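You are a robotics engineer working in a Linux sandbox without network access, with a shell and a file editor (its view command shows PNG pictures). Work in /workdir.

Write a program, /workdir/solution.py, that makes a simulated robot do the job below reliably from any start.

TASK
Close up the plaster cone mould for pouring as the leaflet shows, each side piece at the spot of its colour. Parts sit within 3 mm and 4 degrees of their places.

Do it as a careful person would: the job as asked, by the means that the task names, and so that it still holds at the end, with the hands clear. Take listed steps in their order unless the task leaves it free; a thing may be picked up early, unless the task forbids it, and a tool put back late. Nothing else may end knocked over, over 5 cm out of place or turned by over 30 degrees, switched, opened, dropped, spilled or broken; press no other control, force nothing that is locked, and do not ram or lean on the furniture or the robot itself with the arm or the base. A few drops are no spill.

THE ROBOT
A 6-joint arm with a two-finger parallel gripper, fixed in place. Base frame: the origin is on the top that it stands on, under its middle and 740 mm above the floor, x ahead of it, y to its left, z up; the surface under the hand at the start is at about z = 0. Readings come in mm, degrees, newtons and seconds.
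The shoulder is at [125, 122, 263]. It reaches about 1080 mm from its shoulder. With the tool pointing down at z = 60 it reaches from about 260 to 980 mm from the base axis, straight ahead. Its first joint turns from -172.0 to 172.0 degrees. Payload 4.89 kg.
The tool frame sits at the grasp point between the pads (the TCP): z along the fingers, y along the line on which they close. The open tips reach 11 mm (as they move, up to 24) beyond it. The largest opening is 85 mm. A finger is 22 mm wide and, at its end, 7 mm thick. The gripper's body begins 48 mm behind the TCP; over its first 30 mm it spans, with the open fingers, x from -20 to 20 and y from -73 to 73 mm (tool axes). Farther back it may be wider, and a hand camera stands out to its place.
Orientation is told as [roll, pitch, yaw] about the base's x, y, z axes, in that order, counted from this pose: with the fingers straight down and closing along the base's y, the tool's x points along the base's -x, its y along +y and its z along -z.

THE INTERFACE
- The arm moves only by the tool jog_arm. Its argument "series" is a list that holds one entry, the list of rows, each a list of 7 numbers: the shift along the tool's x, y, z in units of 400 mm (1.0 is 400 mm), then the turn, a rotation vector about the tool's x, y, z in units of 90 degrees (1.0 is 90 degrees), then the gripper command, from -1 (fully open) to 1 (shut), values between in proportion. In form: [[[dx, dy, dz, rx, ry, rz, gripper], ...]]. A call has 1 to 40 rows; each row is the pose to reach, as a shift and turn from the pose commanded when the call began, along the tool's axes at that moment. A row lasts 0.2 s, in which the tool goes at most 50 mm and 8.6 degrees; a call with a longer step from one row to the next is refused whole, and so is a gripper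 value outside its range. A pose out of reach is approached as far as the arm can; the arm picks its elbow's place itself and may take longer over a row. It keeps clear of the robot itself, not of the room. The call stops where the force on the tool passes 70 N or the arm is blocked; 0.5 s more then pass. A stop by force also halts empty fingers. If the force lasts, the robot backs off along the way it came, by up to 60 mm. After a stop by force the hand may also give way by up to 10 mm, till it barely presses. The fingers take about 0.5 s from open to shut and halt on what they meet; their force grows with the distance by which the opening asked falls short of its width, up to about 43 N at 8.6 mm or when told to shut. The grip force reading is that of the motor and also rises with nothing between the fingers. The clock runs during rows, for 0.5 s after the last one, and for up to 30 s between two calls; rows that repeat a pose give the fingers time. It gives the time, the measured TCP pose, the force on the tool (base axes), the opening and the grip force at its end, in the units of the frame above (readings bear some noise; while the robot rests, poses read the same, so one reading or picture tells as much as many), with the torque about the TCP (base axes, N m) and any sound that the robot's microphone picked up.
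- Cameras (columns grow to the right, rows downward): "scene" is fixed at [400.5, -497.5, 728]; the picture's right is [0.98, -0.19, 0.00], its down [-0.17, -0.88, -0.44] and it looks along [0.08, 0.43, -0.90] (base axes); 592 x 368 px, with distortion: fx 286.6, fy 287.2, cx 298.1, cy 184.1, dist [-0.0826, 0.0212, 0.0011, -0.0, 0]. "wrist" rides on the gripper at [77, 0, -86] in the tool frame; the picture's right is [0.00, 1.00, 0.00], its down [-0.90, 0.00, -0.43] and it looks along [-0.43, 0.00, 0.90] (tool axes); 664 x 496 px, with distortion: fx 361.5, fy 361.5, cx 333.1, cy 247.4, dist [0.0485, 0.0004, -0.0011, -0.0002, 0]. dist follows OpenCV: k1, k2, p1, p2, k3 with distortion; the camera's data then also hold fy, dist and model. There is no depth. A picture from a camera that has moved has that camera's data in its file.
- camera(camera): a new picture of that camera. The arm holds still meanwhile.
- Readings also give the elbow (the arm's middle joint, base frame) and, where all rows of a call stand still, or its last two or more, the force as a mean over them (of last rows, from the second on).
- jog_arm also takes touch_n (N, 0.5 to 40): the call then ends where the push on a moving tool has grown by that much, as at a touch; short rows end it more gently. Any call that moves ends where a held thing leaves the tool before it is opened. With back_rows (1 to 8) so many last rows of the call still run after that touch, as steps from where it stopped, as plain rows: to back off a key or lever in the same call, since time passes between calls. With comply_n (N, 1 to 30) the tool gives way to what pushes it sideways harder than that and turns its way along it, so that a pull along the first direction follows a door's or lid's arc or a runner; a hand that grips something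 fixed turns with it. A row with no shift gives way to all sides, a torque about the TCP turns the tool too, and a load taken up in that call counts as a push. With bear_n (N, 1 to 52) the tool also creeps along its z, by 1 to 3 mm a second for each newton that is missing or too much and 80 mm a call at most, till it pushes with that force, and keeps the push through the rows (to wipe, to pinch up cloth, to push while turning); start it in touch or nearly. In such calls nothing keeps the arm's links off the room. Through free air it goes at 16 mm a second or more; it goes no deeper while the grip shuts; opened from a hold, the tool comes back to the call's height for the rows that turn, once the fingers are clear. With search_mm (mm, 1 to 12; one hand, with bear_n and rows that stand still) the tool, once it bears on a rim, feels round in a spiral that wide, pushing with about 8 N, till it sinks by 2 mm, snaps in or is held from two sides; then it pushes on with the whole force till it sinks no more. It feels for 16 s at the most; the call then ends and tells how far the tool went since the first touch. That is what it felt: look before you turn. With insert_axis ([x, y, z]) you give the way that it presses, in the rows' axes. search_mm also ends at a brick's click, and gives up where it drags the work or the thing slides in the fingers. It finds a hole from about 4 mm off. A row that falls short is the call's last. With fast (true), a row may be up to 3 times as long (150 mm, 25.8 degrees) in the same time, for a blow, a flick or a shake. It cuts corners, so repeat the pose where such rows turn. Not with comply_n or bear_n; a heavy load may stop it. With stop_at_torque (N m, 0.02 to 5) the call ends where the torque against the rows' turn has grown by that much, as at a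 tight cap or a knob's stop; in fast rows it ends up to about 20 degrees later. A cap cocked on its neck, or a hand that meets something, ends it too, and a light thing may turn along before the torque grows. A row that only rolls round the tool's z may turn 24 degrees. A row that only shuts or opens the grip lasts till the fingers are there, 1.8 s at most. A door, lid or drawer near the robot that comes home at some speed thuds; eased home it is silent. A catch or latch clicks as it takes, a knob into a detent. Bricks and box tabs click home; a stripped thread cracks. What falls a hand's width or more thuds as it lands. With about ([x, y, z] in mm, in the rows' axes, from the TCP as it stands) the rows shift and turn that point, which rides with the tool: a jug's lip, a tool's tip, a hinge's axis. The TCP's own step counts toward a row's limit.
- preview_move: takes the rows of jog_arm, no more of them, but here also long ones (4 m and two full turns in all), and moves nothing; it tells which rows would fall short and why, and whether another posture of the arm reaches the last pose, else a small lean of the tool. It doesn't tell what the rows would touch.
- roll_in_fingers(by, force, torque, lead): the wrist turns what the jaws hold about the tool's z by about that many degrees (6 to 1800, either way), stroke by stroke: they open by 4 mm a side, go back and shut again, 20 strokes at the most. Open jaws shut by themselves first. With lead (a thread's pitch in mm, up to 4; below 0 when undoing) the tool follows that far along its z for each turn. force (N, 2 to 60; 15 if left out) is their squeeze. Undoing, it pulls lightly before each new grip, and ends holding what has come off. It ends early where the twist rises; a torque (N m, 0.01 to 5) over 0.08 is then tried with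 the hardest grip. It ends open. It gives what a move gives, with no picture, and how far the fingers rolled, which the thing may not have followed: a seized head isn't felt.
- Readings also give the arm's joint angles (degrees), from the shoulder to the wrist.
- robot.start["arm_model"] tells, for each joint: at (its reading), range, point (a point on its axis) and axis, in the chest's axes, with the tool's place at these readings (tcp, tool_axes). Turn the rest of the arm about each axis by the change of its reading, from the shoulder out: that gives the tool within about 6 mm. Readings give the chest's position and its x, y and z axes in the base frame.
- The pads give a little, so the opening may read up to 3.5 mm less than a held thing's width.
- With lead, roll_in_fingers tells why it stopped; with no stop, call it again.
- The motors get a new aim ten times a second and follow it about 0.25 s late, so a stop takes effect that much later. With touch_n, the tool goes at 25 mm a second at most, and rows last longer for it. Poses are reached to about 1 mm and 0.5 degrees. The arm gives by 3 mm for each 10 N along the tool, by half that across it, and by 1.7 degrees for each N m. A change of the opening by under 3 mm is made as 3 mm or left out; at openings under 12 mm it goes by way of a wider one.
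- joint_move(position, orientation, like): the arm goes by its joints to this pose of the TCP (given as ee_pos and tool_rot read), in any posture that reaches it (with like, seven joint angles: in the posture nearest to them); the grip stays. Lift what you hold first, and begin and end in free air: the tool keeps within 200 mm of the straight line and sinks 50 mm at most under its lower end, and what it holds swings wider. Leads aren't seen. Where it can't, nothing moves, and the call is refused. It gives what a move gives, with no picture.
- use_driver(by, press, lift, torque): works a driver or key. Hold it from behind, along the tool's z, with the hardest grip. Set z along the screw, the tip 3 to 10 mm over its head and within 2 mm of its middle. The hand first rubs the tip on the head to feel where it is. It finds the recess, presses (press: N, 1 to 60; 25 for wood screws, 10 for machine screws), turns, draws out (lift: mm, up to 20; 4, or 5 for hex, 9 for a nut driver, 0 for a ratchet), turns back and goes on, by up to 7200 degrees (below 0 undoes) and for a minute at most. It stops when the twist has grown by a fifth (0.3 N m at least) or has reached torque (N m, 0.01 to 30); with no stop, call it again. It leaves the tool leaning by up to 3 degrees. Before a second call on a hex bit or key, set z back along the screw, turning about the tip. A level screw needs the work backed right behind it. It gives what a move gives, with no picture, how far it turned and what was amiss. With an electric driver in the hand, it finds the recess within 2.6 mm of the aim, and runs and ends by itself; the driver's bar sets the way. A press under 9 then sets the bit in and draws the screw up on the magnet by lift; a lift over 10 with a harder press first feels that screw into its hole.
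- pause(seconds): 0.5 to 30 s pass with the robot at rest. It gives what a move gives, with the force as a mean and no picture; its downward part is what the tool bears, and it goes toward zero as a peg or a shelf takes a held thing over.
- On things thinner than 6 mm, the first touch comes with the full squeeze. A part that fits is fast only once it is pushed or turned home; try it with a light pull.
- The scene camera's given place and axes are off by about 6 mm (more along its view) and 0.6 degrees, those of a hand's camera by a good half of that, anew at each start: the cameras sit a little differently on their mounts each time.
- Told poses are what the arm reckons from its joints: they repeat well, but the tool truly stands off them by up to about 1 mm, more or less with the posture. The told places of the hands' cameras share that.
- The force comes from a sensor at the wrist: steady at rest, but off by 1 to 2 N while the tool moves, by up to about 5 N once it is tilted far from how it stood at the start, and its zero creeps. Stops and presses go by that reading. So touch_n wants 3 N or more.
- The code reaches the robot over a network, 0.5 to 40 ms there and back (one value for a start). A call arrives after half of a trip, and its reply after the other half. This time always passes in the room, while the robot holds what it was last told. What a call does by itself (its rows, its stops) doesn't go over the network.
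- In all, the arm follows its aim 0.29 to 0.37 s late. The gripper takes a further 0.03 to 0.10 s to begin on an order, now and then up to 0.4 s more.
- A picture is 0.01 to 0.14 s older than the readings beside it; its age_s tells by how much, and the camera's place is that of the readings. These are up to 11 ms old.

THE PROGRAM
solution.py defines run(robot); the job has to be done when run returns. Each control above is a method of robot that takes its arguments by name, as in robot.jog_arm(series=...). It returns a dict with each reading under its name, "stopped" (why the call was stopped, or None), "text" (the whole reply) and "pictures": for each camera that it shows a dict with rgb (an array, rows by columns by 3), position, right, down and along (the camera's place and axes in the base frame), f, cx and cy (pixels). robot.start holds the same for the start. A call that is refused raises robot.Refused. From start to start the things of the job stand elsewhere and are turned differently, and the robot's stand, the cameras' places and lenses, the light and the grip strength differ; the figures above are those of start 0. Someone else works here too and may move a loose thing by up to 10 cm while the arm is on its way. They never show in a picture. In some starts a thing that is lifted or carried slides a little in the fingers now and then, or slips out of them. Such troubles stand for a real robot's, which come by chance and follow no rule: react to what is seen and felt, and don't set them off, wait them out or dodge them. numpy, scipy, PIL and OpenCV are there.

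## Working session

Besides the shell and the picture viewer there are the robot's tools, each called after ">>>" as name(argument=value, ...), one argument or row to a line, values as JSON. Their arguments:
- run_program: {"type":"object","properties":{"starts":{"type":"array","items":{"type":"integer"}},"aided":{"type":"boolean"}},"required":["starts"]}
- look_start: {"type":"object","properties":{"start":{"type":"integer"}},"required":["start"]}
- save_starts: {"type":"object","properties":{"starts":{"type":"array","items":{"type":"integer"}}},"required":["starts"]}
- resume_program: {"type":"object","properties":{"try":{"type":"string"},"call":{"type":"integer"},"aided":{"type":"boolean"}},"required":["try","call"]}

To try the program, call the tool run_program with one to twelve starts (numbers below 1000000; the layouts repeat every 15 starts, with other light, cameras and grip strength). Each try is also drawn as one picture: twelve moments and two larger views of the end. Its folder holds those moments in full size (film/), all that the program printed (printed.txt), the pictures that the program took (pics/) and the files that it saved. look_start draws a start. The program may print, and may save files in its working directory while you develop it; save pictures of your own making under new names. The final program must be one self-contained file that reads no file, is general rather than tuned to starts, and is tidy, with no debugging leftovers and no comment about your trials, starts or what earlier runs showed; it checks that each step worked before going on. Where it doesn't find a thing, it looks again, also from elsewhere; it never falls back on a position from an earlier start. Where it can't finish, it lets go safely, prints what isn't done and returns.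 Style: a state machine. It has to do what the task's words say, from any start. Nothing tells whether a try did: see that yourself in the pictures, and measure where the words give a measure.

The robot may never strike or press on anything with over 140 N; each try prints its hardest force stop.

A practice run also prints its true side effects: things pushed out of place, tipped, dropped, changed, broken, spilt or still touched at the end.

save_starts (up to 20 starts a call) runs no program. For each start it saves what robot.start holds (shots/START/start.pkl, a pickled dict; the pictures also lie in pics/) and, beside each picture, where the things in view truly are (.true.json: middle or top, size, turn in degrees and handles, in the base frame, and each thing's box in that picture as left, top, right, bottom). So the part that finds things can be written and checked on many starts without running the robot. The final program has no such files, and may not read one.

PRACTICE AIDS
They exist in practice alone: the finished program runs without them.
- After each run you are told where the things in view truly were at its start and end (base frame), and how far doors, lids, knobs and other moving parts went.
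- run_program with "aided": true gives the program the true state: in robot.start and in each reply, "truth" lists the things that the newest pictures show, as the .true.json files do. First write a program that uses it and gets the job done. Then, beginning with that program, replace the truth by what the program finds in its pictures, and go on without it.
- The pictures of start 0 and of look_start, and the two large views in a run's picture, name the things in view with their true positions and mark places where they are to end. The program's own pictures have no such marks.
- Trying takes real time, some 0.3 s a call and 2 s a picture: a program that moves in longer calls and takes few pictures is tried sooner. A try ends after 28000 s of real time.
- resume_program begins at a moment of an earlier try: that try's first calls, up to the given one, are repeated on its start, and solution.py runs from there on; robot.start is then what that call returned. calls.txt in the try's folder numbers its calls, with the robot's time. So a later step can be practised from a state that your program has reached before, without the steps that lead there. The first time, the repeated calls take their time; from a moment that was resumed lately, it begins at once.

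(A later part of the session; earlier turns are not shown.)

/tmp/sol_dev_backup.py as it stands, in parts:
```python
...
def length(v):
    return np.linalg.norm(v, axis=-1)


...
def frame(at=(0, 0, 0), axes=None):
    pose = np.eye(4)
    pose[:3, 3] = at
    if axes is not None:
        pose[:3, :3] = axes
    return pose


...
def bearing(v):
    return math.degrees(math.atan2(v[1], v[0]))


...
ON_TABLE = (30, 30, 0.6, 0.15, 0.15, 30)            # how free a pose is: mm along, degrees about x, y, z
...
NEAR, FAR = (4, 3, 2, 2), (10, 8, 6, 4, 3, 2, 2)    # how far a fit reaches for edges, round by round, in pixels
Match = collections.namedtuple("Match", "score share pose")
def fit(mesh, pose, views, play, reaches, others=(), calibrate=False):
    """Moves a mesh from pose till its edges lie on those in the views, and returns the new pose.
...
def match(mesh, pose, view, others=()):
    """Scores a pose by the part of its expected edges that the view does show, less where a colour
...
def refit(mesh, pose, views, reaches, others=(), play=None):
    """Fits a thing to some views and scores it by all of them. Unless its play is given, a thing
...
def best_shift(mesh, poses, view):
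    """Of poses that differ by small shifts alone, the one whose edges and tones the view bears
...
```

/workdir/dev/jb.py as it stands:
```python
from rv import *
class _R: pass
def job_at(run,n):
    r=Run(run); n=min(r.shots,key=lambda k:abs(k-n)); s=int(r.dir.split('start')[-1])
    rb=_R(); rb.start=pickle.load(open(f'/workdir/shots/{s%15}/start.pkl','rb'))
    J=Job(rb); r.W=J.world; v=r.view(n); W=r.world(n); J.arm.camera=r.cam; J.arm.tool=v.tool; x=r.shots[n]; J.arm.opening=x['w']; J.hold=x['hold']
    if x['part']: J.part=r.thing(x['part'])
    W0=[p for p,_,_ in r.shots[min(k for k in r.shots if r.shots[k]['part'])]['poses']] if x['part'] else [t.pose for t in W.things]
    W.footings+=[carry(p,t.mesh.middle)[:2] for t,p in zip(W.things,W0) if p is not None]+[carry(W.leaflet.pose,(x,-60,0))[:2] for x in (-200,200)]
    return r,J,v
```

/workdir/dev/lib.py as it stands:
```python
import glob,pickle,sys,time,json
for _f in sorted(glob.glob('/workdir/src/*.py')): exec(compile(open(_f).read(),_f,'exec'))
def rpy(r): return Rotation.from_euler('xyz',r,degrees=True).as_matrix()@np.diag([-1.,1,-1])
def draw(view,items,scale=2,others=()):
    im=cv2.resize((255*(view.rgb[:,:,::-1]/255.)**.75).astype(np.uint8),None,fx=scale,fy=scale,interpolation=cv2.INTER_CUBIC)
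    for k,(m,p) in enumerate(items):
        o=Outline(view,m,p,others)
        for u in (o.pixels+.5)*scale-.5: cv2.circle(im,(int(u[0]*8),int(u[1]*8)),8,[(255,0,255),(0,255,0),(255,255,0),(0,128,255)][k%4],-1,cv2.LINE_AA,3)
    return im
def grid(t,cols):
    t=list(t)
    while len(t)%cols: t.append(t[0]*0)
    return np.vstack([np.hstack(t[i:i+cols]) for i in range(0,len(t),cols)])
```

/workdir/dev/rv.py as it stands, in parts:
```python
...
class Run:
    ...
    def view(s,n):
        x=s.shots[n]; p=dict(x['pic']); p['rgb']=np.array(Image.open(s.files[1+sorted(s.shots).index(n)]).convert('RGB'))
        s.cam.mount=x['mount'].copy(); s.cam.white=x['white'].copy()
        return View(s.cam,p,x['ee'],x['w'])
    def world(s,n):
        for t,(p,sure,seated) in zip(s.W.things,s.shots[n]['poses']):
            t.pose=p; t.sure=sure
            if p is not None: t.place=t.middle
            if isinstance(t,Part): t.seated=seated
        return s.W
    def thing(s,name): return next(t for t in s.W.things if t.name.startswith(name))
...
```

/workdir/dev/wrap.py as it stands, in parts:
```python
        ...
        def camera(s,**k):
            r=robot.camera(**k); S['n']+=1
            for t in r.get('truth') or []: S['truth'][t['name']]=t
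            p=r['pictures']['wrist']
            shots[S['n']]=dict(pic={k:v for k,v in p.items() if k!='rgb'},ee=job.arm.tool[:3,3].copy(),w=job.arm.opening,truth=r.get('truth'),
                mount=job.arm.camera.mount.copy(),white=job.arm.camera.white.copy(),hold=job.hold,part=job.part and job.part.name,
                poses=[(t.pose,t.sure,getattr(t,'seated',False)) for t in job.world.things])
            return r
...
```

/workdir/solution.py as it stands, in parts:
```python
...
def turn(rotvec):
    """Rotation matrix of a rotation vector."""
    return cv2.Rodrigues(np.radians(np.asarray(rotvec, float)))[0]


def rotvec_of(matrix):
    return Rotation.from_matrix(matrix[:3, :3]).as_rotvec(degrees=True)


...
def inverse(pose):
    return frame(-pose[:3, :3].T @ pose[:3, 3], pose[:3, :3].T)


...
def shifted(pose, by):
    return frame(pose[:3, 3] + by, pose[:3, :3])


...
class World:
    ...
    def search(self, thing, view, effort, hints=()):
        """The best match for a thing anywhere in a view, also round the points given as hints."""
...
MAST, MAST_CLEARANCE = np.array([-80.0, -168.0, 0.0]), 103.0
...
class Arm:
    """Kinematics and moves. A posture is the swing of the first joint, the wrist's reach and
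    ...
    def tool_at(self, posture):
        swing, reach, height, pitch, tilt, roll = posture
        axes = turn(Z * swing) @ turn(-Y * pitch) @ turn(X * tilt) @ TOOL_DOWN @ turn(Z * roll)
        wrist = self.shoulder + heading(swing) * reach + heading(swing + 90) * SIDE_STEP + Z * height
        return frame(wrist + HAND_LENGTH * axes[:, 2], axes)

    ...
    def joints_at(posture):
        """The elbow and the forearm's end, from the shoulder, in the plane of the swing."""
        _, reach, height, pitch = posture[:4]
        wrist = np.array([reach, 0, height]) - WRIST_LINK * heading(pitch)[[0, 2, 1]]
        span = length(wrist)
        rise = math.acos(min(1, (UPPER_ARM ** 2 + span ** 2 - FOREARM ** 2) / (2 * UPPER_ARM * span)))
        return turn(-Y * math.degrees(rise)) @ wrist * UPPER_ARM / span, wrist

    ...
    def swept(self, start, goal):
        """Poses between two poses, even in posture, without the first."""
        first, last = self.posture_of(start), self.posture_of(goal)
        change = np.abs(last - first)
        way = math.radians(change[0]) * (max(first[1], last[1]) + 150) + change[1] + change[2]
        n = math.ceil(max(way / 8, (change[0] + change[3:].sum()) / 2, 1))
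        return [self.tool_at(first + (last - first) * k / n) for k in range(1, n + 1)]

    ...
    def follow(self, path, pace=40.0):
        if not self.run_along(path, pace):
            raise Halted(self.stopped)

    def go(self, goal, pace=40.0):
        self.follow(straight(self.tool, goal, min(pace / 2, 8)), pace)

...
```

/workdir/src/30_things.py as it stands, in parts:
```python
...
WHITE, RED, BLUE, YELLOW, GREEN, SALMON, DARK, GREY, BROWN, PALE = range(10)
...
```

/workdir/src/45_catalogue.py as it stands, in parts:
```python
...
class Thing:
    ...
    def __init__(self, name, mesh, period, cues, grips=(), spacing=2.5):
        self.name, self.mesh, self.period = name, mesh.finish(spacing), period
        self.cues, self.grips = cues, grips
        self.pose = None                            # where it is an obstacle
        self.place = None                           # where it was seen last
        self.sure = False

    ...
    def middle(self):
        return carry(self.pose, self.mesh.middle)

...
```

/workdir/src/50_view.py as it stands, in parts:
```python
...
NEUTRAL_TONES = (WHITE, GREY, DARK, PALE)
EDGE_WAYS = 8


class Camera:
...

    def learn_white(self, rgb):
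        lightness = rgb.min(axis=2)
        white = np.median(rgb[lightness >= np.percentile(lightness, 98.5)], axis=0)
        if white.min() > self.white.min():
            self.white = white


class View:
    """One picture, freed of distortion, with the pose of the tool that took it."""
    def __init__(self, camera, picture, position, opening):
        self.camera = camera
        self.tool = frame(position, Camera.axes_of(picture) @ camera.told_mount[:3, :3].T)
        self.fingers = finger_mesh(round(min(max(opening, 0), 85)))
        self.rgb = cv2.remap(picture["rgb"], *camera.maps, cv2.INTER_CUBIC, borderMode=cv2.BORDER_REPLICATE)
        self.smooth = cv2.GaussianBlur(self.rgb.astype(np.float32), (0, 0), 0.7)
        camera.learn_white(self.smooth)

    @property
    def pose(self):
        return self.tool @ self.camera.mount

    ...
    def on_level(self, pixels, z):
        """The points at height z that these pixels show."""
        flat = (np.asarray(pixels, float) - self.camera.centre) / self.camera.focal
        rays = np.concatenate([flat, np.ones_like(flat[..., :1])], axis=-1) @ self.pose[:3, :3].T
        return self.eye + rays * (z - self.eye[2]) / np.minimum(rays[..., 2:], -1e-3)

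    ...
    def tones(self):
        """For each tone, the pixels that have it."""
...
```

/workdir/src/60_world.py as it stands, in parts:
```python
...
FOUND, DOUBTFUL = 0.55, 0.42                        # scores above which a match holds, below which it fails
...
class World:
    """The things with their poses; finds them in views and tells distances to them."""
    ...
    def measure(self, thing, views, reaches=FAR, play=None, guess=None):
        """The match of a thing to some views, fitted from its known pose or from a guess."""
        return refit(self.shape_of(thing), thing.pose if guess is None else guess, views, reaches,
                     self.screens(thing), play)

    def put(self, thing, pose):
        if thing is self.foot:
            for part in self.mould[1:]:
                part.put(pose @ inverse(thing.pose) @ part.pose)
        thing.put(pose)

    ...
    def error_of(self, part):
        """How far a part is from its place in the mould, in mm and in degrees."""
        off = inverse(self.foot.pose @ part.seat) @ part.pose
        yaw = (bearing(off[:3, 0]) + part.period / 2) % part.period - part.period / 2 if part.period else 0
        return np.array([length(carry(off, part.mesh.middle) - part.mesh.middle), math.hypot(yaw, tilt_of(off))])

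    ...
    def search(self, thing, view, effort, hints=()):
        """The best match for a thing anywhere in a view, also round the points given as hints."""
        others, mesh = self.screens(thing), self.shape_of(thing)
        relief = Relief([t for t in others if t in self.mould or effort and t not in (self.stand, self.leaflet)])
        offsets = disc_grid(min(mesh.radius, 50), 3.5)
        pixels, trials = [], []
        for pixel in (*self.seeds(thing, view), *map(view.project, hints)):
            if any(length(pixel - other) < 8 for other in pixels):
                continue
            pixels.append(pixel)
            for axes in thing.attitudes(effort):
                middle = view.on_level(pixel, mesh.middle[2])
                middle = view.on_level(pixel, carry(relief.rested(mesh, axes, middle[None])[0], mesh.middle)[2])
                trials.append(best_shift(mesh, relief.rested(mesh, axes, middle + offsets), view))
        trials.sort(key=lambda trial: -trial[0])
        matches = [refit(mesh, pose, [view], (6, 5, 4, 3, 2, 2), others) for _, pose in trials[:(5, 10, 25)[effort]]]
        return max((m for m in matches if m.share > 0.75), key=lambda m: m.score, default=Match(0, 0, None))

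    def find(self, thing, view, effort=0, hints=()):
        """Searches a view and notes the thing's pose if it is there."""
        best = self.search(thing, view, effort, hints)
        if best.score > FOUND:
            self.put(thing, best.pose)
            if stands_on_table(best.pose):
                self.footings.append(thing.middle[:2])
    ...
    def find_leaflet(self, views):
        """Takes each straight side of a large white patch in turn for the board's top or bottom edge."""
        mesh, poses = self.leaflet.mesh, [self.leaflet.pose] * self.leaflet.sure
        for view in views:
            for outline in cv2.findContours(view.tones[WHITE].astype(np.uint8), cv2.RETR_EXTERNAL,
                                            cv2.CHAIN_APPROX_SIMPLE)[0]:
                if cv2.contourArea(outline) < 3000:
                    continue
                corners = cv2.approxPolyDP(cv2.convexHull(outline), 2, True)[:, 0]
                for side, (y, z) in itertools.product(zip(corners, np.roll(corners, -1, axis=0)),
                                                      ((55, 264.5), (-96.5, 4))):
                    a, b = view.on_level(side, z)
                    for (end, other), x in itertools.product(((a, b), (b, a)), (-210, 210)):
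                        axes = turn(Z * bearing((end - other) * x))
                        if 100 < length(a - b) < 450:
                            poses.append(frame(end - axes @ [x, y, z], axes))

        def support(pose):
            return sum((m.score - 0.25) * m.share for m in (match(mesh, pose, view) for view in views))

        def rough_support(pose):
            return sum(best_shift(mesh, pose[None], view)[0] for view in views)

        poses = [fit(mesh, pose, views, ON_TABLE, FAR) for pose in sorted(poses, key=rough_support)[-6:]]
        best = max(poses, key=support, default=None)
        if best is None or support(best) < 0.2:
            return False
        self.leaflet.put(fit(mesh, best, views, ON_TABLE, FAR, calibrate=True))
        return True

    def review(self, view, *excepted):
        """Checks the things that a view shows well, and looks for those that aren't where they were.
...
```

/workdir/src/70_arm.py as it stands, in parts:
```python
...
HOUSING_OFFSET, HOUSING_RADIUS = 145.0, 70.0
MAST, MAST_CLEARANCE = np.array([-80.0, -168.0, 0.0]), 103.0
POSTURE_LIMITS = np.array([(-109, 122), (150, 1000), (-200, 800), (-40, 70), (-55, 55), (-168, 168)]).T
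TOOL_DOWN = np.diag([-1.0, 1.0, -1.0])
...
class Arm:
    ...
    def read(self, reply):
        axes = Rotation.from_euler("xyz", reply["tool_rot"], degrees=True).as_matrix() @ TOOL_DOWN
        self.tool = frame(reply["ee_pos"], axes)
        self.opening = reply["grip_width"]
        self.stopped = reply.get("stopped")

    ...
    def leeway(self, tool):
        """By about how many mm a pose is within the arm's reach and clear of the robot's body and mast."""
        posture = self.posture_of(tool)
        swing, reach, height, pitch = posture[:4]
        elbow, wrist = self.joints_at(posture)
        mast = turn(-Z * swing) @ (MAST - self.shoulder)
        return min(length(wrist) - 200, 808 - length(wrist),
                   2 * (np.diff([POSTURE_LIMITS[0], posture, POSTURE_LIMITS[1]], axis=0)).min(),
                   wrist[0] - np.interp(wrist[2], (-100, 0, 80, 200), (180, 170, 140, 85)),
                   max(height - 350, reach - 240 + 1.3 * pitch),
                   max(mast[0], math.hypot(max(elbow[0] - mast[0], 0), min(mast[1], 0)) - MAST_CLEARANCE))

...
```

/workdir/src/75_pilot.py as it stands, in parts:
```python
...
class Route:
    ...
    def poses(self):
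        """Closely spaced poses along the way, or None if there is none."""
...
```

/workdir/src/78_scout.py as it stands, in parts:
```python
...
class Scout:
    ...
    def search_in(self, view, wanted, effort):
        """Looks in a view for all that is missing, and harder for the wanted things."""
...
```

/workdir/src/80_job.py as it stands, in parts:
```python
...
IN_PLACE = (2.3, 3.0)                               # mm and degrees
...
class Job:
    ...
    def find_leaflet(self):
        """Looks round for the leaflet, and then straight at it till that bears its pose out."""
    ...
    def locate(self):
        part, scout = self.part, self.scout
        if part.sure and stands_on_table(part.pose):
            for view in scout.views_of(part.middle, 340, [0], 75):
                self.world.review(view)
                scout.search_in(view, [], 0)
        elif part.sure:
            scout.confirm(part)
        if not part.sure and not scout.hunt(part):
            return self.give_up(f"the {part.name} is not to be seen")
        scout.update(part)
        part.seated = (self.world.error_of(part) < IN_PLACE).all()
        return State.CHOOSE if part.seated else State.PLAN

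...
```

>>> run_program(
  starts=[128,122,124,125,126,127],
  aided=true,
)

```text
start 128: the program ran to its end; ended at 545 s after 434 calls; force stops 0; side effects: none; picture: runs/023_start128/film.png
truly, at the start (base frame, mm): mould foot middle [428.0, -369.0, 18.0], turned -4.0 degrees; mould tip insert middle [282.0, -430.0, 12.0], turned 127.0 degrees; red spotted mould piece middle [202.0, -233.0, 48.0], turned -156.0 degrees; blue spotted mould piece middle [591.0, -384.0, 48.0], turned -70.0 degrees; yellow spotted mould piece middle [536.0, -200.0, 48.0], turned 36.0 degrees; green spotted mould piece middle [207.0, -471.0, 48.0], turned 58.0 degrees; mould hoop middle [67.0, -419.0, 9.0], turned 93.0 degrees; mould cover middle [743.0, -301.0, 18.0], turned 66.0 degrees; pouring funnel middle [752.0, -512.0, 31.0], turned 58.0 degrees; leaflet middle [467.0, -34.0, 133.0], turned -6.0 degrees; plaster cone cast middle [820.0, -10.0, 49.0], turned 0.0 degrees
truly, at the end (base frame, mm): mould foot middle [428.0, -369.0, 18.0], turned -4.0 degrees; red spotted mould piece middle [452.0, -352.0, 76.0], turned -5.0 degrees; blue spotted mould piece middle [404.0, -347.0, 76.0], turned -4.0 degrees; yellow spotted mould piece middle [401.0, -393.0, 76.0], turned -5.0 degrees; green spotted mould piece middle [449.0, -397.0, 76.0], turned -5.0 degrees; mould hoop middle [429.0, -369.0, 87.0], turned 176.0 degrees; mould cover middle [429.0, -369.0, 135.0], turned 43.0 degrees; pouring funnel middle [429.0, -369.0, 158.0], turned 44.0 degrees; leaflet middle [468.0, -33.0, 133.0], turned -6.0 degrees
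pick: the hoop is not gripped well
The mould is closed.

start 122: the program ran to its end; ended at 504 s after 405 calls; force stops 0; side effects: none; picture: runs/023_start122/film.png
truly, at the start (base frame, mm): mould foot middle [564.0, -454.0, 18.0], turned -88.0 degrees; mould tip insert middle [525.0, -270.0, 12.0], turned -100.0 degrees; red spotted mould piece middle [452.0, -306.0, 48.0], turned 114.0 degrees; blue spotted mould piece middle [645.0, -255.0, 48.0], turned -114.0 degrees; yellow spotted mould piece middle [784.0, -253.0, 48.0], turned 91.0 degrees; green spotted mould piece middle [324.0, -389.0, 48.0], turned 132.0 degrees; mould hoop middle [168.0, -430.0, 9.0], turned 127.0 degrees; mould cover middle [932.0, -220.0, 18.0], turned 73.0 degrees; pouring funnel middle [890.0, -434.0, 31.0], turned 138.0 degrees
truly, at the end (base frame, mm): mould foot middle [564.0, -454.0, 18.0], turned -88.0 degrees; red spotted mould piece middle [584.0, -476.0, 76.0], turned -88.0 degrees; yellow spotted mould piece middle [537.0, -430.0, 76.0], turned -88.0 degrees; green spotted mould piece middle [538.0, -478.0, 76.0], turned -88.0 degrees; mould hoop middle [564.0, -455.0, 87.0], turned 92.0 degrees; mould cover middle [563.0, -455.0, 135.0], turned 44.0 degrees; pouring funnel middle [563.0, -455.0, 158.0], turned 121.0 degrees; drilled block middle [770.0, -435.0, 16.0], turned 0.0 degrees
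pick: the blue piece is not where it was
The mould is closed.

start 124: the program ran to its end; ended at 579 s after 458 calls; force stops 0; side effects: none; picture: runs/023_start124/film.png
truly, at the start (base frame, mm): mould foot middle [455.0, -359.0, 18.0], turned 4.0 degrees; mould tip insert middle [366.0, -508.0, 12.0], turned 97.0 degrees; red spotted mould piece middle [238.0, -258.0, 48.0], turned 56.0 degrees; blue spotted mould piece middle [658.0, -312.0, 48.0], turned -86.0 degrees; yellow spotted mould piece middle [570.0, -203.0, 48.0], turned -91.0 degrees; green spotted mould piece middle [290.0, -424.0, 48.0], turned -149.0 degrees; mould hoop middle [74.0, -414.0, 9.0], turned 68.0 degrees; mould cover middle [826.0, -319.0, 18.0], turned 139.0 degrees; pouring funnel middle [732.0, -136.0, 31.0], turned 9.0 degrees; leaflet middle [438.0, -44.0, 133.0], turned 6.0 degrees
truly, at the end (base frame, mm): mould foot middle [455.0, -359.0, 18.0], turned 4.0 degrees; red spotted mould piece middle [477.0, -338.0, 76.0], turned 4.0 degrees; blue spotted mould piece middle [428.0, -340.0, 76.0], turned 4.0 degrees; yellow spotted mould piece middle [431.0, -387.0, 76.0], turned 4.0 degrees; green spotted mould piece middle [480.0, -383.0, 76.0], turned 4.0 degrees; mould hoop middle [455.0, -359.0, 87.0], turned -175.0 degrees; mould cover middle [455.0, -359.0, 135.0], turned 109.0 degrees; pouring funnel middle [455.0, -359.0, 158.0], turned -32.0 degrees; leaflet middle [439.0, -43.0, 133.0], turned 6.0 degrees
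pick: the arm fell short of its goal
pick: the hoop is not where it was
The mould is closed.

start 125: the program ran to its end; ended at 484 s after 378 calls; force stops 0; side effects: none; picture: runs/023_start125/film.png
truly, at the start (base frame, mm): mould foot middle [454.0, -380.0, 18.0], turned -64.0 degrees; mould tip insert middle [482.0, -204.0, 12.0], turned -106.0 degrees; red spotted mould piece middle [256.0, -241.0, 48.0], turned -60.0 degrees; blue spotted mould piece middle [620.0, -340.0, 48.0], turned 157.0 degrees; yellow spotted mould piece middle [653.0, -248.0, 48.0], turned -129.0 degrees; green spotted mould piece middle [259.0, -448.0, 48.0], turned 166.0 degrees; mould hoop middle [115.0, -341.0, 9.0], turned -67.0 degrees; mould cover middle [661.0, -455.0, 18.0], turned -16.0 degrees; pouring funnel middle [901.0, -343.0, 31.0], turned 22.0 degrees
truly, at the end (base frame, mm): mould foot middle [454.0, -380.0, 18.0], turned -64.0 degrees; red spotted mould piece middle [481.0, -391.0, 76.0], turned -63.0 degrees; blue spotted mould piece middle [461.0, -348.0, 76.0], turned -64.0 degrees; yellow spotted mould piece middle [419.0, -368.0, 76.0], turned -63.0 degrees; green spotted mould piece middle [441.0, -412.0, 76.0], turned -63.0 degrees; mould hoop middle [454.0, -380.0, 87.0], turned -63.0 degrees; mould cover middle [453.0, -380.0, 135.0], turned -21.0 degrees; pouring funnel middle [454.0, -380.0, 158.0], turned -15.0 degrees; leaflet middle [528.0, -41.0, 133.0], turned 1.0 degrees
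pick: the hoop is not where it was
The mould is closed.

start 126: the program ran to its end; ended at 31 s after 15 calls; force stops 0; side effects: none; picture: runs/023_start126/film.png
truly, at the start (base frame, mm): mould foot middle [555.0, -29.0, 18.0], turned 57.0 degrees; mould tip insert middle [641.0, 171.0, 12.0], turned -93.0 degrees; red spotted mould piece middle [343.0, -91.0, 48.0], turned 130.0 degrees; blue spotted mould piece middle [734.0, 96.0, 48.0], turned 2.0 degrees; yellow spotted mould piece middle [616.0, 247.0, 48.0], turned 77.0 degrees; green spotted mould piece middle [465.0, -192.0, 48.0], turned 22.0 degrees; mould hoop middle [297.0, -267.0, 9.0], turned 29.0 degrees; mould cover middle [803.0, 412.0, 18.0], turned 97.0 degrees; pouring funnel middle [906.0, 196.0, 31.0], turned 19.0 degrees; leaflet middle [412.0, 327.0, 133.0], turned 46.0 degrees
truly, at the end (base frame, mm): mould foot middle [555.0, -29.0, 18.0], turned 57.0 degrees; mould tip insert middle [641.0, 171.0, 12.0], turned -93.0 degrees; red spotted mould piece middle [343.0, -91.0, 48.0], turned 130.0 degrees; blue spotted mould piece middle [734.0, 96.0, 48.0], turned 2.0 degrees; yellow spotted mould piece middle [616.0, 247.0, 48.0], turned 77.0 degrees; green spotted mould piece middle [465.0, -192.0, 48.0], turned 22.0 degrees; mould hoop middle [297.0, -267.0, 9.0], turned 29.0 degrees; mould cover middle [803.0, 412.0, 18.0], turned 97.0 degrees; pouring funnel middle [906.0, 196.0, 31.0], turned 19.0 degrees
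Giving up: the foot is not to be seen.
Not done: tip insert, red piece, blue piece, yellow piece, green piece, hoop, cover, funnel not in place.

start 127: the program ran to its end; ended at 463 s after 366 calls; force stops 0; side effects: none; picture: runs/023_start127/film.png
truly, at the start (base frame, mm): mould foot middle [486.0, -350.0, 18.0], turned -84.0 degrees; mould tip insert middle [436.0, -213.0, 12.0], turned -155.0 degrees; red spotted mould piece middle [337.0, -186.0, 48.0], turned 118.0 degrees; blue spotted mould piece middle [690.0, -232.0, 48.0], turned -136.0 degrees; yellow spotted mould piece middle [549.0, -179.0, 48.0], turned 29.0 degrees; green spotted mould piece middle [314.0, -443.0, 48.0], turned 59.0 degrees; mould hoop middle [185.0, -270.0, 9.0], turned 70.0 degrees; mould cover middle [802.0, -273.0, 18.0], turned -112.0 degrees; pouring funnel middle [665.0, -368.0, 31.0], turned 64.0 degrees
truly, at the end (base frame, mm): mould foot middle [486.0, -350.0, 18.0], turned -84.0 degrees; red spotted mould piece middle [507.0, -371.0, 76.0], turned -84.0 degrees; yellow spotted mould piece middle [457.0, -327.0, 76.0], turned -84.0 degrees; green spotted mould piece middle [462.0, -376.0, 76.0], turned -85.0 degrees; mould hoop middle [486.0, -350.0, 87.0], turned 96.0 degrees; mould cover middle [486.0, -351.0, 135.0], turned -141.0 degrees; pouring funnel middle [487.0, -351.0, 158.0], turned 54.0 degrees; leaflet middle [496.0, 2.0, 133.0], turned -1.0 degrees
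The mould is closed.
```

```bash
cd /workdir; head -20 runs/023_start126/log.txt | cut -c1-200;  grep -m1 -B5 -A1 "not gripped well" runs/023_start128/log.txt | cut -c1-220; grep -m1 -B5 -A8 "fell short" runs/023_start124/log.txt | cut -c1-260; for s in 124 125; do grep -m1 -B5 "hoop is not where" runs/023_start$s/log.txt | cut -c1-220; done; cd dev; python rv.py 023_start126 3 5 7 9 12 15
```

```text
[  0     0s] FIND_LEAFLET  cpu 1
[  9    15s]    leaflet True leaflet [-1014.3  2706.3   132.5] yaw 46.7 tilt 0.0
[ 14    29s]    leaflet True leaflet [-1026.8  2711.3   132.5] yaw 46.8 tilt 0.0
[ 14    29s] SURVEY  cpu 3
[ 14    29s] CALIBRATE  cpu 3
[ 14    29s] GIVE UP the foot is not to be seen
[ 14    29s]    mount [0.5 0.  0.1] [-0.   0.4  0. ]
[ 14    29s]        foot none
[ 14    29s]        tip insert none
[ 14    29s]        red piece none
[ 14    29s]        blue piece none
[ 14    29s]        yellow piece none
[ 14    29s]        green piece none
[ 14    29s]        hoop none
[ 14    29s]        cover none
[ 14    29s]        funnel none
[ 14    29s]        block none
[ 14    29s]        plaster cone none
[ 14    29s]        plaster cone none
[ 14    29s] TIDY  cpu 3
[285   362s]    move foot hoop [  67.5 -419.7    8.9] yaw 3.3 tilt 0.0 true [67.0, -419.0, 9.0] 93.0 0 pick [ -98.  400.    7.   -0.   -0. -102.] put [-54. 557.  85.   0.  -0. -50.] open 34 cost 0
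[285   362s] PICK hoop cpu 51
[287   366s]    measure hoop n1 0.79 sh 0.72 moved [-0.1 -0.3  0.3]  true [67.0, -419.0, 9.0] 93.0 0
[289   367s]    measure hoop n1 0.69 sh 0.64 moved [ 0.1 -0.1 -0.5]  true [67.0, -419.0, 9.0] 93.0 0
[293   372s]    watch 0.70 sh 0.58 w 0.0 hold [-0.3  0.1 -0.8] [ 0.1  0.1 -0.3] low -0.2 at [  67.5 -419.9    9. ]  true [67.0, -419.0, 9.0] 93.0 0 Fz 0.8
[293   372s]   HALT in pick : the hoop is not gripped well
[293   372s] RECOVER hoop cpu 52
[265   348s]    look_at [  74.5 -415.7    7.9] (340,) [-106.  373.  212.   -5.   -2.  -32.]
[265   348s] PLAN hoop cpu 43
[265   348s]    move foot hoop [  74.5 -415.7    7.9] yaw 67.9 tilt 0.1 true [74.0, -414.0, 9.0] 68.0 0 pick [-106.  331.    6.   -0.    0.    6.] put [-64. 473.  84.   0.   0. -68.] open 34 cost 0
[265   348s] PICK hoop cpu 44
[266   350s]    text: ["out of reach, approached as far as the arm can: row 2 (row 2: the arm would meet the robot's body; short by 9.0 mm and 5.0 degrees)"] [  86.6 -370.2  219.8] [-105.9   -8.6    0.   132.   119.9   91.6  -24. ]
[266   350s]   HALT in pick : the arm fell short of its goal
[266   350s] RECOVER hoop cpu 44
[268   352s] INSPECT hoop cpu 44
[270   355s]    look_at [ 455.8 -359.    75.4] (280,) [-46. 507. 211.   2.  -7.  74.]
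[272   360s]    look_at [ 455.8 -359.    75.4] (280,) [-68. 477. 210.   0.   8. -89.]
[272   360s]    measure foot n2 0.82 sh 1.00 moved [ 0.2 -0.5 -0.1]  true [455.0, -359.0, 18.0] 4.0 0
[272   360s]    measure green piece n2 0.88 sh 0.71 moved [0.5 0.1 0. ] off [ 0.8 -0.2 -0.3] [-0.  -0.2  0.3]  true [480.0, -383.0, 76.0] 4.0 0
[272   360s]    measure yellow piece n2 0.87 sh 0.97 moved [ 0.1  0.1 -0. ] off [-0.5 -0.4 -0.2] [-0.   0.2 -0.3]  true [431.0, -387.0, 76.0] 4.0 0
[272   360s]    measure blue piece n2 0.87 sh 0.82 moved [-0.1  0.  -0.2] off [-0.6  0.9 -0.3] [0.2 0.3 0.2]  true [428.0, -340.0, 76.0] 4.0 0
[274   364s] PLAN hoop cpu 44
[274   364s]    move foot hoop [  74.5 -415.7    7.9] yaw 67.9 tilt 0.1 true [74.0, -414.0, 9.0] 68.0 0 pick [-106.  331.    9.   -0.    0.    6.] put [-64. 473.  87.   0.  -0. -68.] open 34 cost 6
[274   364s] PICK hoop cpu 45
[276   367s]    measure hoop n1 0.75 sh 0.57 moved [-0.1  1.   0.4]  true [74.0, -414.0, 9.0] 68.0 0
[278   368s]    measure hoop n1 0.06 sh 0.26 moved [-1.7 -2.7  0.7]  true [29.0, -444.0, 9.0] 70.0 0
[278   368s]   HALT in pick : the hoop is not where it was
[244   330s] PLAN hoop cpu 62
[244   330s]    move foot hoop [ 115.3 -342.9    9.3] yaw 113.1 tilt 0.0 true [115.0, -341.0, 9.0] -67.0 0 pick [-98. 389.   8.   0.   0. -31.] put [-59. 596.  85.  -0.  -0.   5.] open 34 cost 0
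[244   330s] PICK hoop cpu 62
[246   333s]    measure hoop n1 0.82 sh 0.71 moved [ 0.2  0.6 -0.3]  true [115.0, -341.0, 9.0] -67.0 0
[248   334s]    measure hoop n1 0.16 sh 0.63 moved [0.4 0.3 0. ]  true [165.0, -360.0, 9.0] -67.0 0
[248   334s]   HALT in pick : the hoop is not where it was
```

View /workdir/dev/img/z.png

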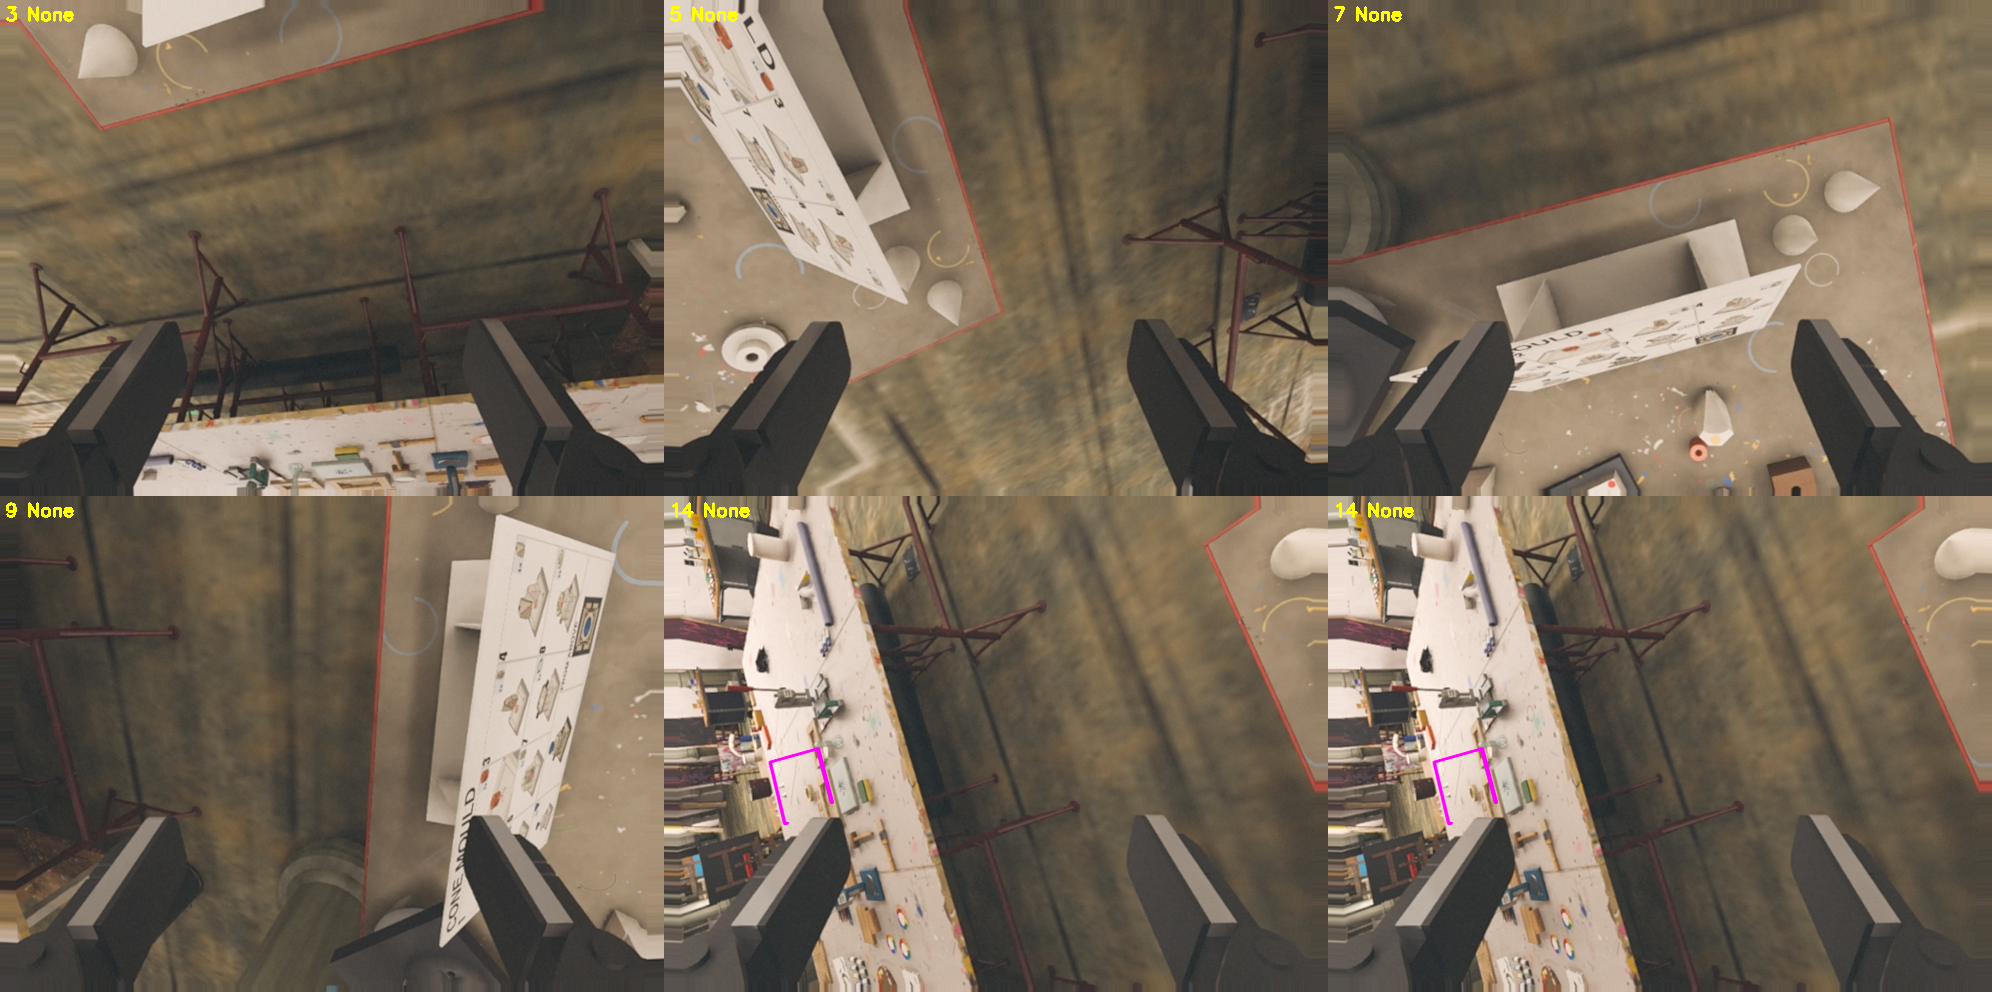

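```bash
cd /workdir && grep -n "hoop" runs/023_start128/log.txt | head -8 | cut -c1-180; cat src/*.py > solution.py; cat >> solution.py <<'E'

import re,pickle
def run(robot):
    arm=Arm(robot); out={}
    arm.go(shifted(arm.tool, Z * max(0, 430 - arm.tool[2, 3])))
    for swing in (-100,-103,-105,-107,-109,-112,-116,-120):
        try: arm.follow(arm.swept(arm.tool,arm.tool_at([swing,700,150,0,0,90])))
        except Halted as e: print(swing,'halt',e); continue
        line=[]
        for pitch in (0,-25):
          for h in (10,100,200,300,400):
            reaches=list(range(700,120,-15))
            rows=[]
            for r in reaches:
                st=inverse(arm.tool)@arm.tool_at([swing,r,h,pitch,0,90]); rows.append([*(st[:3,3]/400).tolist(),*(rotvec_of(st)/90).tolist(),-1])
            t=robot.preview_move(series=[rows])['text']
            m=re.search(r'\(row (\d+): ([^;]*);',t)
            line.append(reaches[int(m[1])-1] if m else 0)
        print(swing,line)
E
```

```text
21:[ 24    68s]    search hoop e0 0.75 [  67.6 -419.3    9. ] tilt 0  true [67.0, -419.0, 9.0] 93.0 0
47:[ 53   123s]    review: hoop [  67.8 -420.9    8.6] yaw 3.3 tilt 0.1 true [67.0, -419.0, 9.0] 93.0 0 True
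218:[250   324s]    review: hoop [  66.9 -420.9    8.7] yaw 3.4 tilt 0.1 true [67.0, -419.0, 9.0] 93.0 0 True
248:[283   357s] LOCATE hoop cpu 51
251:[285   362s]    review: hoop [  67.5 -419.7    8.9] yaw 3.3 tilt 0.0 true [67.0, -419.0, 9.0] 93.0 0 True
252:[285   362s] PLAN hoop cpu 51
253:[285   362s]    move foot hoop [  67.5 -419.7    8.9] yaw 3.3 tilt 0.0 true [67.0, -419.0, 9.0] 93.0 0 pick [ -98.  400.    7.   -0.   -0. -102.] put [-54. 557.  85.   0.  -0. 
254:[285   362s] PICK hoop cpu 51
```

>>> run_program(
  starts=[7],
  aided=true,
)

```text
start 7: the program ran to its end; ended at 14 s after 70 calls; force stops 0; side effects: none; picture: runs/024_start7/film.png
truly, at the start (base frame, mm): mould foot middle [486.0, -350.0, 18.0], turned -84.0 degrees; mould tip insert middle [436.0, -213.0, 12.0], turned -155.0 degrees; red spotted mould piece middle [337.0, -186.0, 48.0], turned 118.0 degrees; blue spotted mould piece middle [690.0, -232.0, 48.0], turned -136.0 degrees; yellow spotted mould piece middle [549.0, -179.0, 48.0], turned 29.0 degrees; green spotted mould piece middle [314.0, -443.0, 48.0], turned 59.0 degrees; mould hoop middle [185.0, -270.0, 9.0], turned 70.0 degrees; mould cover middle [802.0, -273.0, 18.0], turned -112.0 degrees; pouring funnel middle [665.0, -368.0, 31.0], turned 64.0 degrees
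truly, at the end (base frame, mm): mould foot middle [486.0, -350.0, 18.0], turned -84.0 degrees; mould tip insert middle [436.0, -213.0, 12.0], turned -155.0 degrees; red spotted mould piece middle [337.0, -186.0, 48.0], turned 118.0 degrees; blue spotted mould piece middle [690.0, -232.0, 48.0], turned -136.0 degrees; yellow spotted mould piece middle [549.0, -179.0, 48.0], turned 29.0 degrees; green spotted mould piece middle [314.0, -443.0, 48.0], turned 59.0 degrees; mould hoop middle [185.0, -270.0, 9.0], turned 70.0 degrees; mould cover middle [802.0, -273.0, 18.0], turned -112.0 degrees; pouring funnel middle [665.0, -368.0, 31.0], turned 64.0 degrees
-100 [265, 205, 160, 0, 0, 340, 220, 235, 160, 0]
-103 [265, 205, 160, 0, 0, 340, 220, 235, 160, 0]
-105 [250, 205, 160, 0, 0, 340, 220, 235, 160, 0]
-107 [340, 355, 370, 385, 385, 340, 355, 370, 370, 370]
-109 [430, 535, 595, 625, 640, 475, 550, 595, 625, 625]
-112 [490, 595, 655, 700, 700, 550, 625, 670, 685, 700]
-116 halt the arm fell short of its goal
-120 halt the arm fell short of its goal
```

```bash
cd /workdir && cat src/*.py > solution.py; cat >> solution.py <<'E'

import re,pickle
def run(robot):
    arm=Arm(robot); out={}
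    arm.go(shifted(arm.tool, Z * max(0, 430 - arm.tool[2, 3])))
    for swing in (24,27,30,32,34,36,38,41,45,55,65,70,80):
        arm.follow(arm.swept(arm.tool,arm.tool_at([swing,450,350,0,0,90])))
        line=[]
        for h in (170,250,350,450):
            reaches=list(range(440,200,-6))
            rows=[]
            for r in reaches:
                st=inverse(arm.tool)@arm.tool_at([swing,r,h,0,0,90]); rows.append([*(st[:3,3]/400).tolist(),*(rotvec_of(st)/90).tolist(),-1])
            t=robot.preview_move(series=[rows])['text']
            m=re.search(r'\(row (\d+): ([^;]*);',t)
            mast=turn(-Z*swing)@(MAST-arm.shoulder)
            line.append((reaches[int(m[1])-1],round(arm.joints_at([swing,reaches[int(m[1])-1]+6,h,0])[0][0]-mast[0])) if m else 0)
        print(swing,round(mast[1]),line)
E
```

```text
(no output)
```

>>> run_program(
  starts=[3],
  aided=true,
)

```text
start 3: the program ran to its end; ended at 17 s after 66 calls; force stops 0; side effects: none; picture: runs/025_start3/film.png
truly, at the start (base frame, mm): mould foot middle [284.0, 296.0, 18.0], turned -84.0 degrees; mould tip insert middle [416.0, 544.0, 12.0], turned 46.0 degrees; red spotted mould piece middle [319.0, 124.0, 48.0], turned -137.0 degrees; blue spotted mould piece middle [310.0, 505.0, 48.0], turned -27.0 degrees; yellow spotted mould piece middle [194.0, 570.0, 48.0], turned -92.0 degrees; green spotted mould piece middle [450.0, 242.0, 48.0], turned 16.0 degrees; mould hoop middle [256.0, -19.0, 9.0], turned 155.0 degrees; mould cover middle [255.0, 760.0, 18.0], turned -51.0 degrees; pouring funnel middle [440.0, 462.0, 31.0], turned -173.0 degrees; leaflet middle [-20.0, 434.0, 133.0], turned 96.0 degrees; drilled block middle [385.0, 670.0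, 16.0], turned 90.0 degrees
truly, at the end (base frame, mm): mould foot middle [284.0, 296.0, 18.0], turned -84.0 degrees; mould tip insert middle [416.0, 544.0, 12.0], turned 46.0 degrees; red spotted mould piece middle [319.0, 124.0, 48.0], turned -137.0 degrees; blue spotted mould piece middle [310.0, 505.0, 48.0], turned -27.0 degrees; yellow spotted mould piece middle [194.0, 570.0, 48.0], turned -92.0 degrees; green spotted mould piece middle [450.0, 242.0, 48.0], turned 16.0 degrees; mould hoop middle [256.0, -19.0, 9.0], turned 155.0 degrees; mould cover middle [255.0, 760.0, 18.0], turned -51.0 degrees; pouring funnel middle [440.0, 462.0, 31.0], turned -173.0 degrees; leaflet middle [-20.0, 434.0, 133.0], turned 96.0 degrees
24 -96 [0, 0, 0, 0]
27 -86 [0, 0, 0, 0]
30 -75 [(218, -10), (254, -9), (266, -15), (254, -17)]
32 -68 [(242, 28), (278, 23), (302, 25), (296, 23)]
34 -61 [(254, 47), (296, 47), (320, 46), (320, 48)]
36 -54 [(260, 58), (308, 63), (332, 61), (332, 61)]
38 -46 [(266, 68), (314, 72), (344, 75), (344, 75)]
41 -35 [(272, 78), (320, 81), (350, 83), (350, 82)]
45 -20 [(278, 88), (326, 90), (356, 92), (356, 90)]
55 18 [(290, 103), (338, 104), (368, 104), (368, 102)]
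65 56 [(290, 97), (338, 97), (362, 92), (368, 95)]
70 74 [(290, 91), (338, 91), (368, 92), (368, 90)]
80 109 [(308, 98), (356, 96), (392, 101), (392, 97)]
```

```bash
cd /workdir && python - <<'E'
def sub(f,a,b):
    s=open(f).read(); assert s.count(a)==1,(f,a,s.count(a))
    open(f,'w').write(s.replace(a,b))
sub('src/70_arm.py','''MAST, MAST_CLEARANCE = np.array([-80.0, -168.0, 0.0]), 103.0
POSTURE_LIMITS = np.array([(-109, 122),''','''MAST = np.array([-80.0, -168.0, 0.0])
POSTURE_LIMITS = np.array([(-108, 122),''')
sub('src/70_arm.py','''                   max(mast[0], math.hypot(max(elbow[0] - mast[0], 0), min(mast[1], 0)) - MAST_CLEARANCE))''','''                   max(2 * (swing + 105.5), reach - 395),
                   max(mast[0], math.hypot(max(elbow[0] - mast[0], 0), min(mast[1] - 24, 0)) - 104))''')
sub('src/60_world.py','''                        if 100 < length(a - b) < 450:''','''                        if 100 < length(a - b) < 450 and length(end) < TABLE_RADIUS:''')
sub('src/50_view.py','''EDGE_WAYS = 8
''','''EDGE_WAYS = 8
TABLE_RADIUS = 1150                                 # what lies farther from the robot is background
''')
sub('src/50_view.py','''    def learn_white(self, rgb):
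        lightness = rgb.min(axis=2)
        white = np.median(rgb[lightness >= np.percentile(lightness, 98.5)], axis=0)
''','''    def learn_white(self, colours):
        lightness = colours.min(axis=1)
        white = np.median(colours[lightness >= np.percentile(lightness, 98.5)], axis=0)
''')
sub('src/50_view.py','''        camera.learn_white(self.smooth)
''','''        pixels = np.mgrid[:camera.size[0]:2, :camera.size[1]:2].T.reshape(-1, 2)
        near = length(self.on_level(pixels, 0)) < TABLE_RADIUS
        camera.learn_white(self.smooth[pixels[:, 1], pixels[:, 0]] * near[:, None])
''')
sub('src/60_world.py','''        matches = [refit(mesh, pose, [view], (6, 5, 4, 3, 2, 2), others) for _, pose in trials[:(5, 10, 25)[effort]]]
        return max((m for m in matches if m.share > 0.75), key=lambda m: m.score, default=Match(0, 0, None))
''','''        matches = [refit(mesh, pose, [view], (6, 5, 4, 3, 2, 2), others) for _, pose in trials[:(5, 10, 25)[effort]]]
        best = max((m for m in matches if m.share > 0.75), key=lambda m: m.score, default=Match(0, 0, None))
        return self.best_turn(thing, best, [view]) if best.score > DOUBTFUL else best

    def best_turn(self, thing, seen, views):
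        """The best of a match and those of its quarter turns that have much the same outline."""
        rivals = [self.measure(thing, views, NEAR, None, seen.pose @ frame(axes=turn(Z * yaw))) for yaw in thing.lookalikes]
        return max([seen, *rivals], key=lambda m: m.score)
''')
sub('src/45_catalogue.py','''        self.cues, self.grips = cues, grips
''','''        self.cues, self.grips = cues, grips
        self.lookalikes = range(90, period, 90) if name in ("foot", "hoop") else ()
''')
sub('src/80_job.py','''                self.world.review(view)
                scout.search_in(view, [], 0)
''','''                world.review(view)
                scout.search_in(view, [], 0)
                seen = world.best_turn(part, world.measure(part, [view]), [view])
                if seen.score > FOUND:
                    part.put(seen.pose)
''')
sub('src/80_job.py','''        part, scout = self.part, self.scout
''','''        world, part, scout = self.world, self.part, self.scout
''')
sub('src/80_job.py','''        part.seated = (self.world.error_of(part) < IN_PLACE).all()
''','''        part.seated = (world.error_of(part) < IN_PLACE).all()
''')
E
cd dev; python t19.py 108 | cut -c1-150 | tail -2; cat > t26.py <<'E'
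from jb import *
# hoop lookalike margins and leaflet finding
for d in sorted(glob.glob('/workdir/runs/02[23]_*')):
    r=Run(d); ns=sorted(r.shots); W=r.W; h=r.thing('hoop'); o=[]
    for n in ns:
        x=r.shots[n]
        if x['part']=='hoop' and x['hold'] is not None: break
        T=[y for y in x['truth'] if y['name']=='mould hoop']
        if not T or n<14 or len(o)>7: continue
        v=r.view(n); W=r.world(n); R=turn(Z*T[0]['yaw']); p=frame(np.array(T[0]['centre'])*(1,1,0),R)
        a=W.measure(h,[v],NEAR,None,p); b=W.measure(h,[v],NEAR,None,p@frame(axes=turn(Z*90)))
        if a.share>.75: o.append(f'{a.score:.2f}/{b.score:.2f}')
    r=Run(d); V=[r.view(n) for n in ns[:4]]; r.cam.white=np.zeros(3); V=[View(r.cam,dict(r.shots[n]['pic'],rgb=np.array(Image.open(r.files[1+k]).convert('RGB'))),r.shots[n]['ee'],85) for k,n in enumerate(ns[:4])]
    W=World(); ok=W.find_leaflet(V)
    print(d[-3:],*o,'|',ok and W.leaflet.middle.round(),r.cam.white.round(),r.shots[ns[-1]]['white'].round())
E
python t26.py
```

```text
cover         foot [256. 760.] open 18 cost 0 pick [ 66. 773.  21.  -0.  -0. -78.] put [  0.  -0. -79.] n 122 L 578 h mean 52 max 139  1.2s 0.2s
funnel        foot [441. 462.] open 18 cost 0 pick [  38.  583.   44.   -0.   -0. -119.] put [   0.   -0. -124.] n 87 L 405 h mean 68 max 168  1.1s 0.
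128 0.88/0.79 0.90/0.79 0.87/0.80 0.77/0.68 0.92/0.82 0.92/0.79 | [468. -33. 133.] [214. 206. 197.] [235. 226. 215.]
t13 0.87/0.72 0.89/0.73 0.86/0.71 0.76/0.64 | [ -3. 454. 132.] [214. 210. 202.] [226. 224. 221.]
131 0.79/0.70 0.80/0.68 0.83/0.70 0.78/0.69 0.79/0.68 | [450.  15. 133.] [228. 214. 203.] [228. 214. 204.]
rt3 0.75/0.69 0.84/0.73 0.84/0.73 0.76/0.66 0.76/0.71 0.76/0.68 0.77/0.67 0.67/0.57 | [-19. 433. 133.] [230. 216. 202.] [236. 223. 209.]
122 0.82/0.67 0.85/0.73 0.81/0.72 | [477. -34. 133.] [198. 185. 171.] [219. 205. 191.]
124 0.86/0.73 0.83/0.71 0.87/0.72 0.87/0.76 0.92/0.85 0.83/0.75 0.84/0.68 0.77/0.69 | [441. -42. 129.] [224. 214. 204.] [225. 216. 205.]
125 0.83/0.71 0.90/0.80 0.80/0.69 0.80/0.72 0.79/0.72 0.13/0.14 0.88/0.76 | [533. -44. 132.] [207. 198. 186.] [218. 208. 196.]
126 | False [222. 204. 189.] [222. 204. 189.]
127 0.84/0.73 0.78/0.68 0.83/0.73 0.86/0.74 0.80/0.73 0.73/0.63 | [392. 123. 133.] [204. 190. 177.] [208. 195. 185.]
128 0.88/0.77 0.83/0.71 0.90/0.76 0.86/0.74 0.84/0.79 | [468. -32. 132.] [214. 206. 197.] [230. 223. 215.]
```

```bash
cd /workdir/dev; cat > t27.py <<'E'
from jb import *
for run,true in (('023_start126',frame((412,327,0),turn(Z*46))),('023_start127',frame((496,2,0),turn(Z*-1.3)))):
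    r=Run(run); ns=sorted(r.shots); views=[r.view(n) for n in ns[:4]]; mesh=r.W.leaflet.mesh; poses=[]
    for view in views:
        for outline in cv2.findContours(view.tones[WHITE].astype(np.uint8), cv2.RETR_EXTERNAL,cv2.CHAIN_APPROX_SIMPLE)[0]:
            if cv2.contourArea(outline) < 3000: continue
            corners = cv2.approxPolyDP(cv2.convexHull(outline), 2, True)[:, 0]
            for side, (y, z) in itertools.product(zip(corners, np.roll(corners, -1, axis=0)),((55, 264.5), (-96.5, 4))):
                a, b = view.on_level(side, z)
                for (end, other), x in itertools.product(((a, b), (b, a)), (-210, 210)):
                    axes = turn(Z * bearing((end - other) * x))
                    if 100 < length(a - b) < 450 and length(end)<1150: poses.append(frame(end - axes @ [x, y, z], axes))
    rs=[sum(best_shift(mesh, pose[None], view)[0] for view in views) for pose in poses]
    sup=lambda pose:[tuple(np.round(match(mesh,pose,v)[:2],2).tolist()) for v in views]
    print(len(poses),'true',sup(fit(mesh,true,views,ON_TABLE,FAR)))
    for k,i in enumerate(np.argsort(rs)[::-1]):
        off=inverse(true)@poses[i]
        if k<3 or length(off[:3,3])<40 and length(rotvec_of(off))<10:
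            f=fit(mesh,poses[i],views,ON_TABLE,FAR); print(k,round(rs[i],2),off[:2,3].round(),round(bearing(off[:3,0])),(inverse(true)@f)[:2,3].round(),sup(f))
E
python t27.py
```

```text
90 true [(0.08, 0.15), (0.15, 0.59), (0.6, 0.81), (0.53, 0.8)]
0 1.27 [ 40. -27.] -6 [ 43. -28.] [(0.0, 0.0), (0.15, 0.67), (0.15, 0.79), (0.21, 0.72)]
1 1.25 [-10. -22.] -6 [ -9. -21.] [(0.0, 0.0), (0.2, 0.55), (0.22, 0.75), (0.17, 0.77)]
2 1.23 [ 26. -49.] -11 [ 26. -48.] [(0.0, 0.0), (0.15, 0.62), (0.15, 0.75), (0.21, 0.68)]
136 true [(0.73, 0.46), (0.0, 0.0), (0.7, 0.43), (0.79, 0.72)]
0 1.36 [ -26. -188.] 97 [ -27. -190.] [(0.27, 0.74), (0.27, 0.28), (0.27, 0.76), (0.27, 0.88)]
1 1.36 [-107.  118.] -91 [-106.  117.] [(0.56, 0.14), (0.0, 0.0), (0.53, 0.31), (0.46, 0.58)]
2 1.35 [-107.  122.] -91 [-108.  118.] [(0.57, 0.13), (0.0, 0.0), (0.41, 0.31), (0.48, 0.57)]
```

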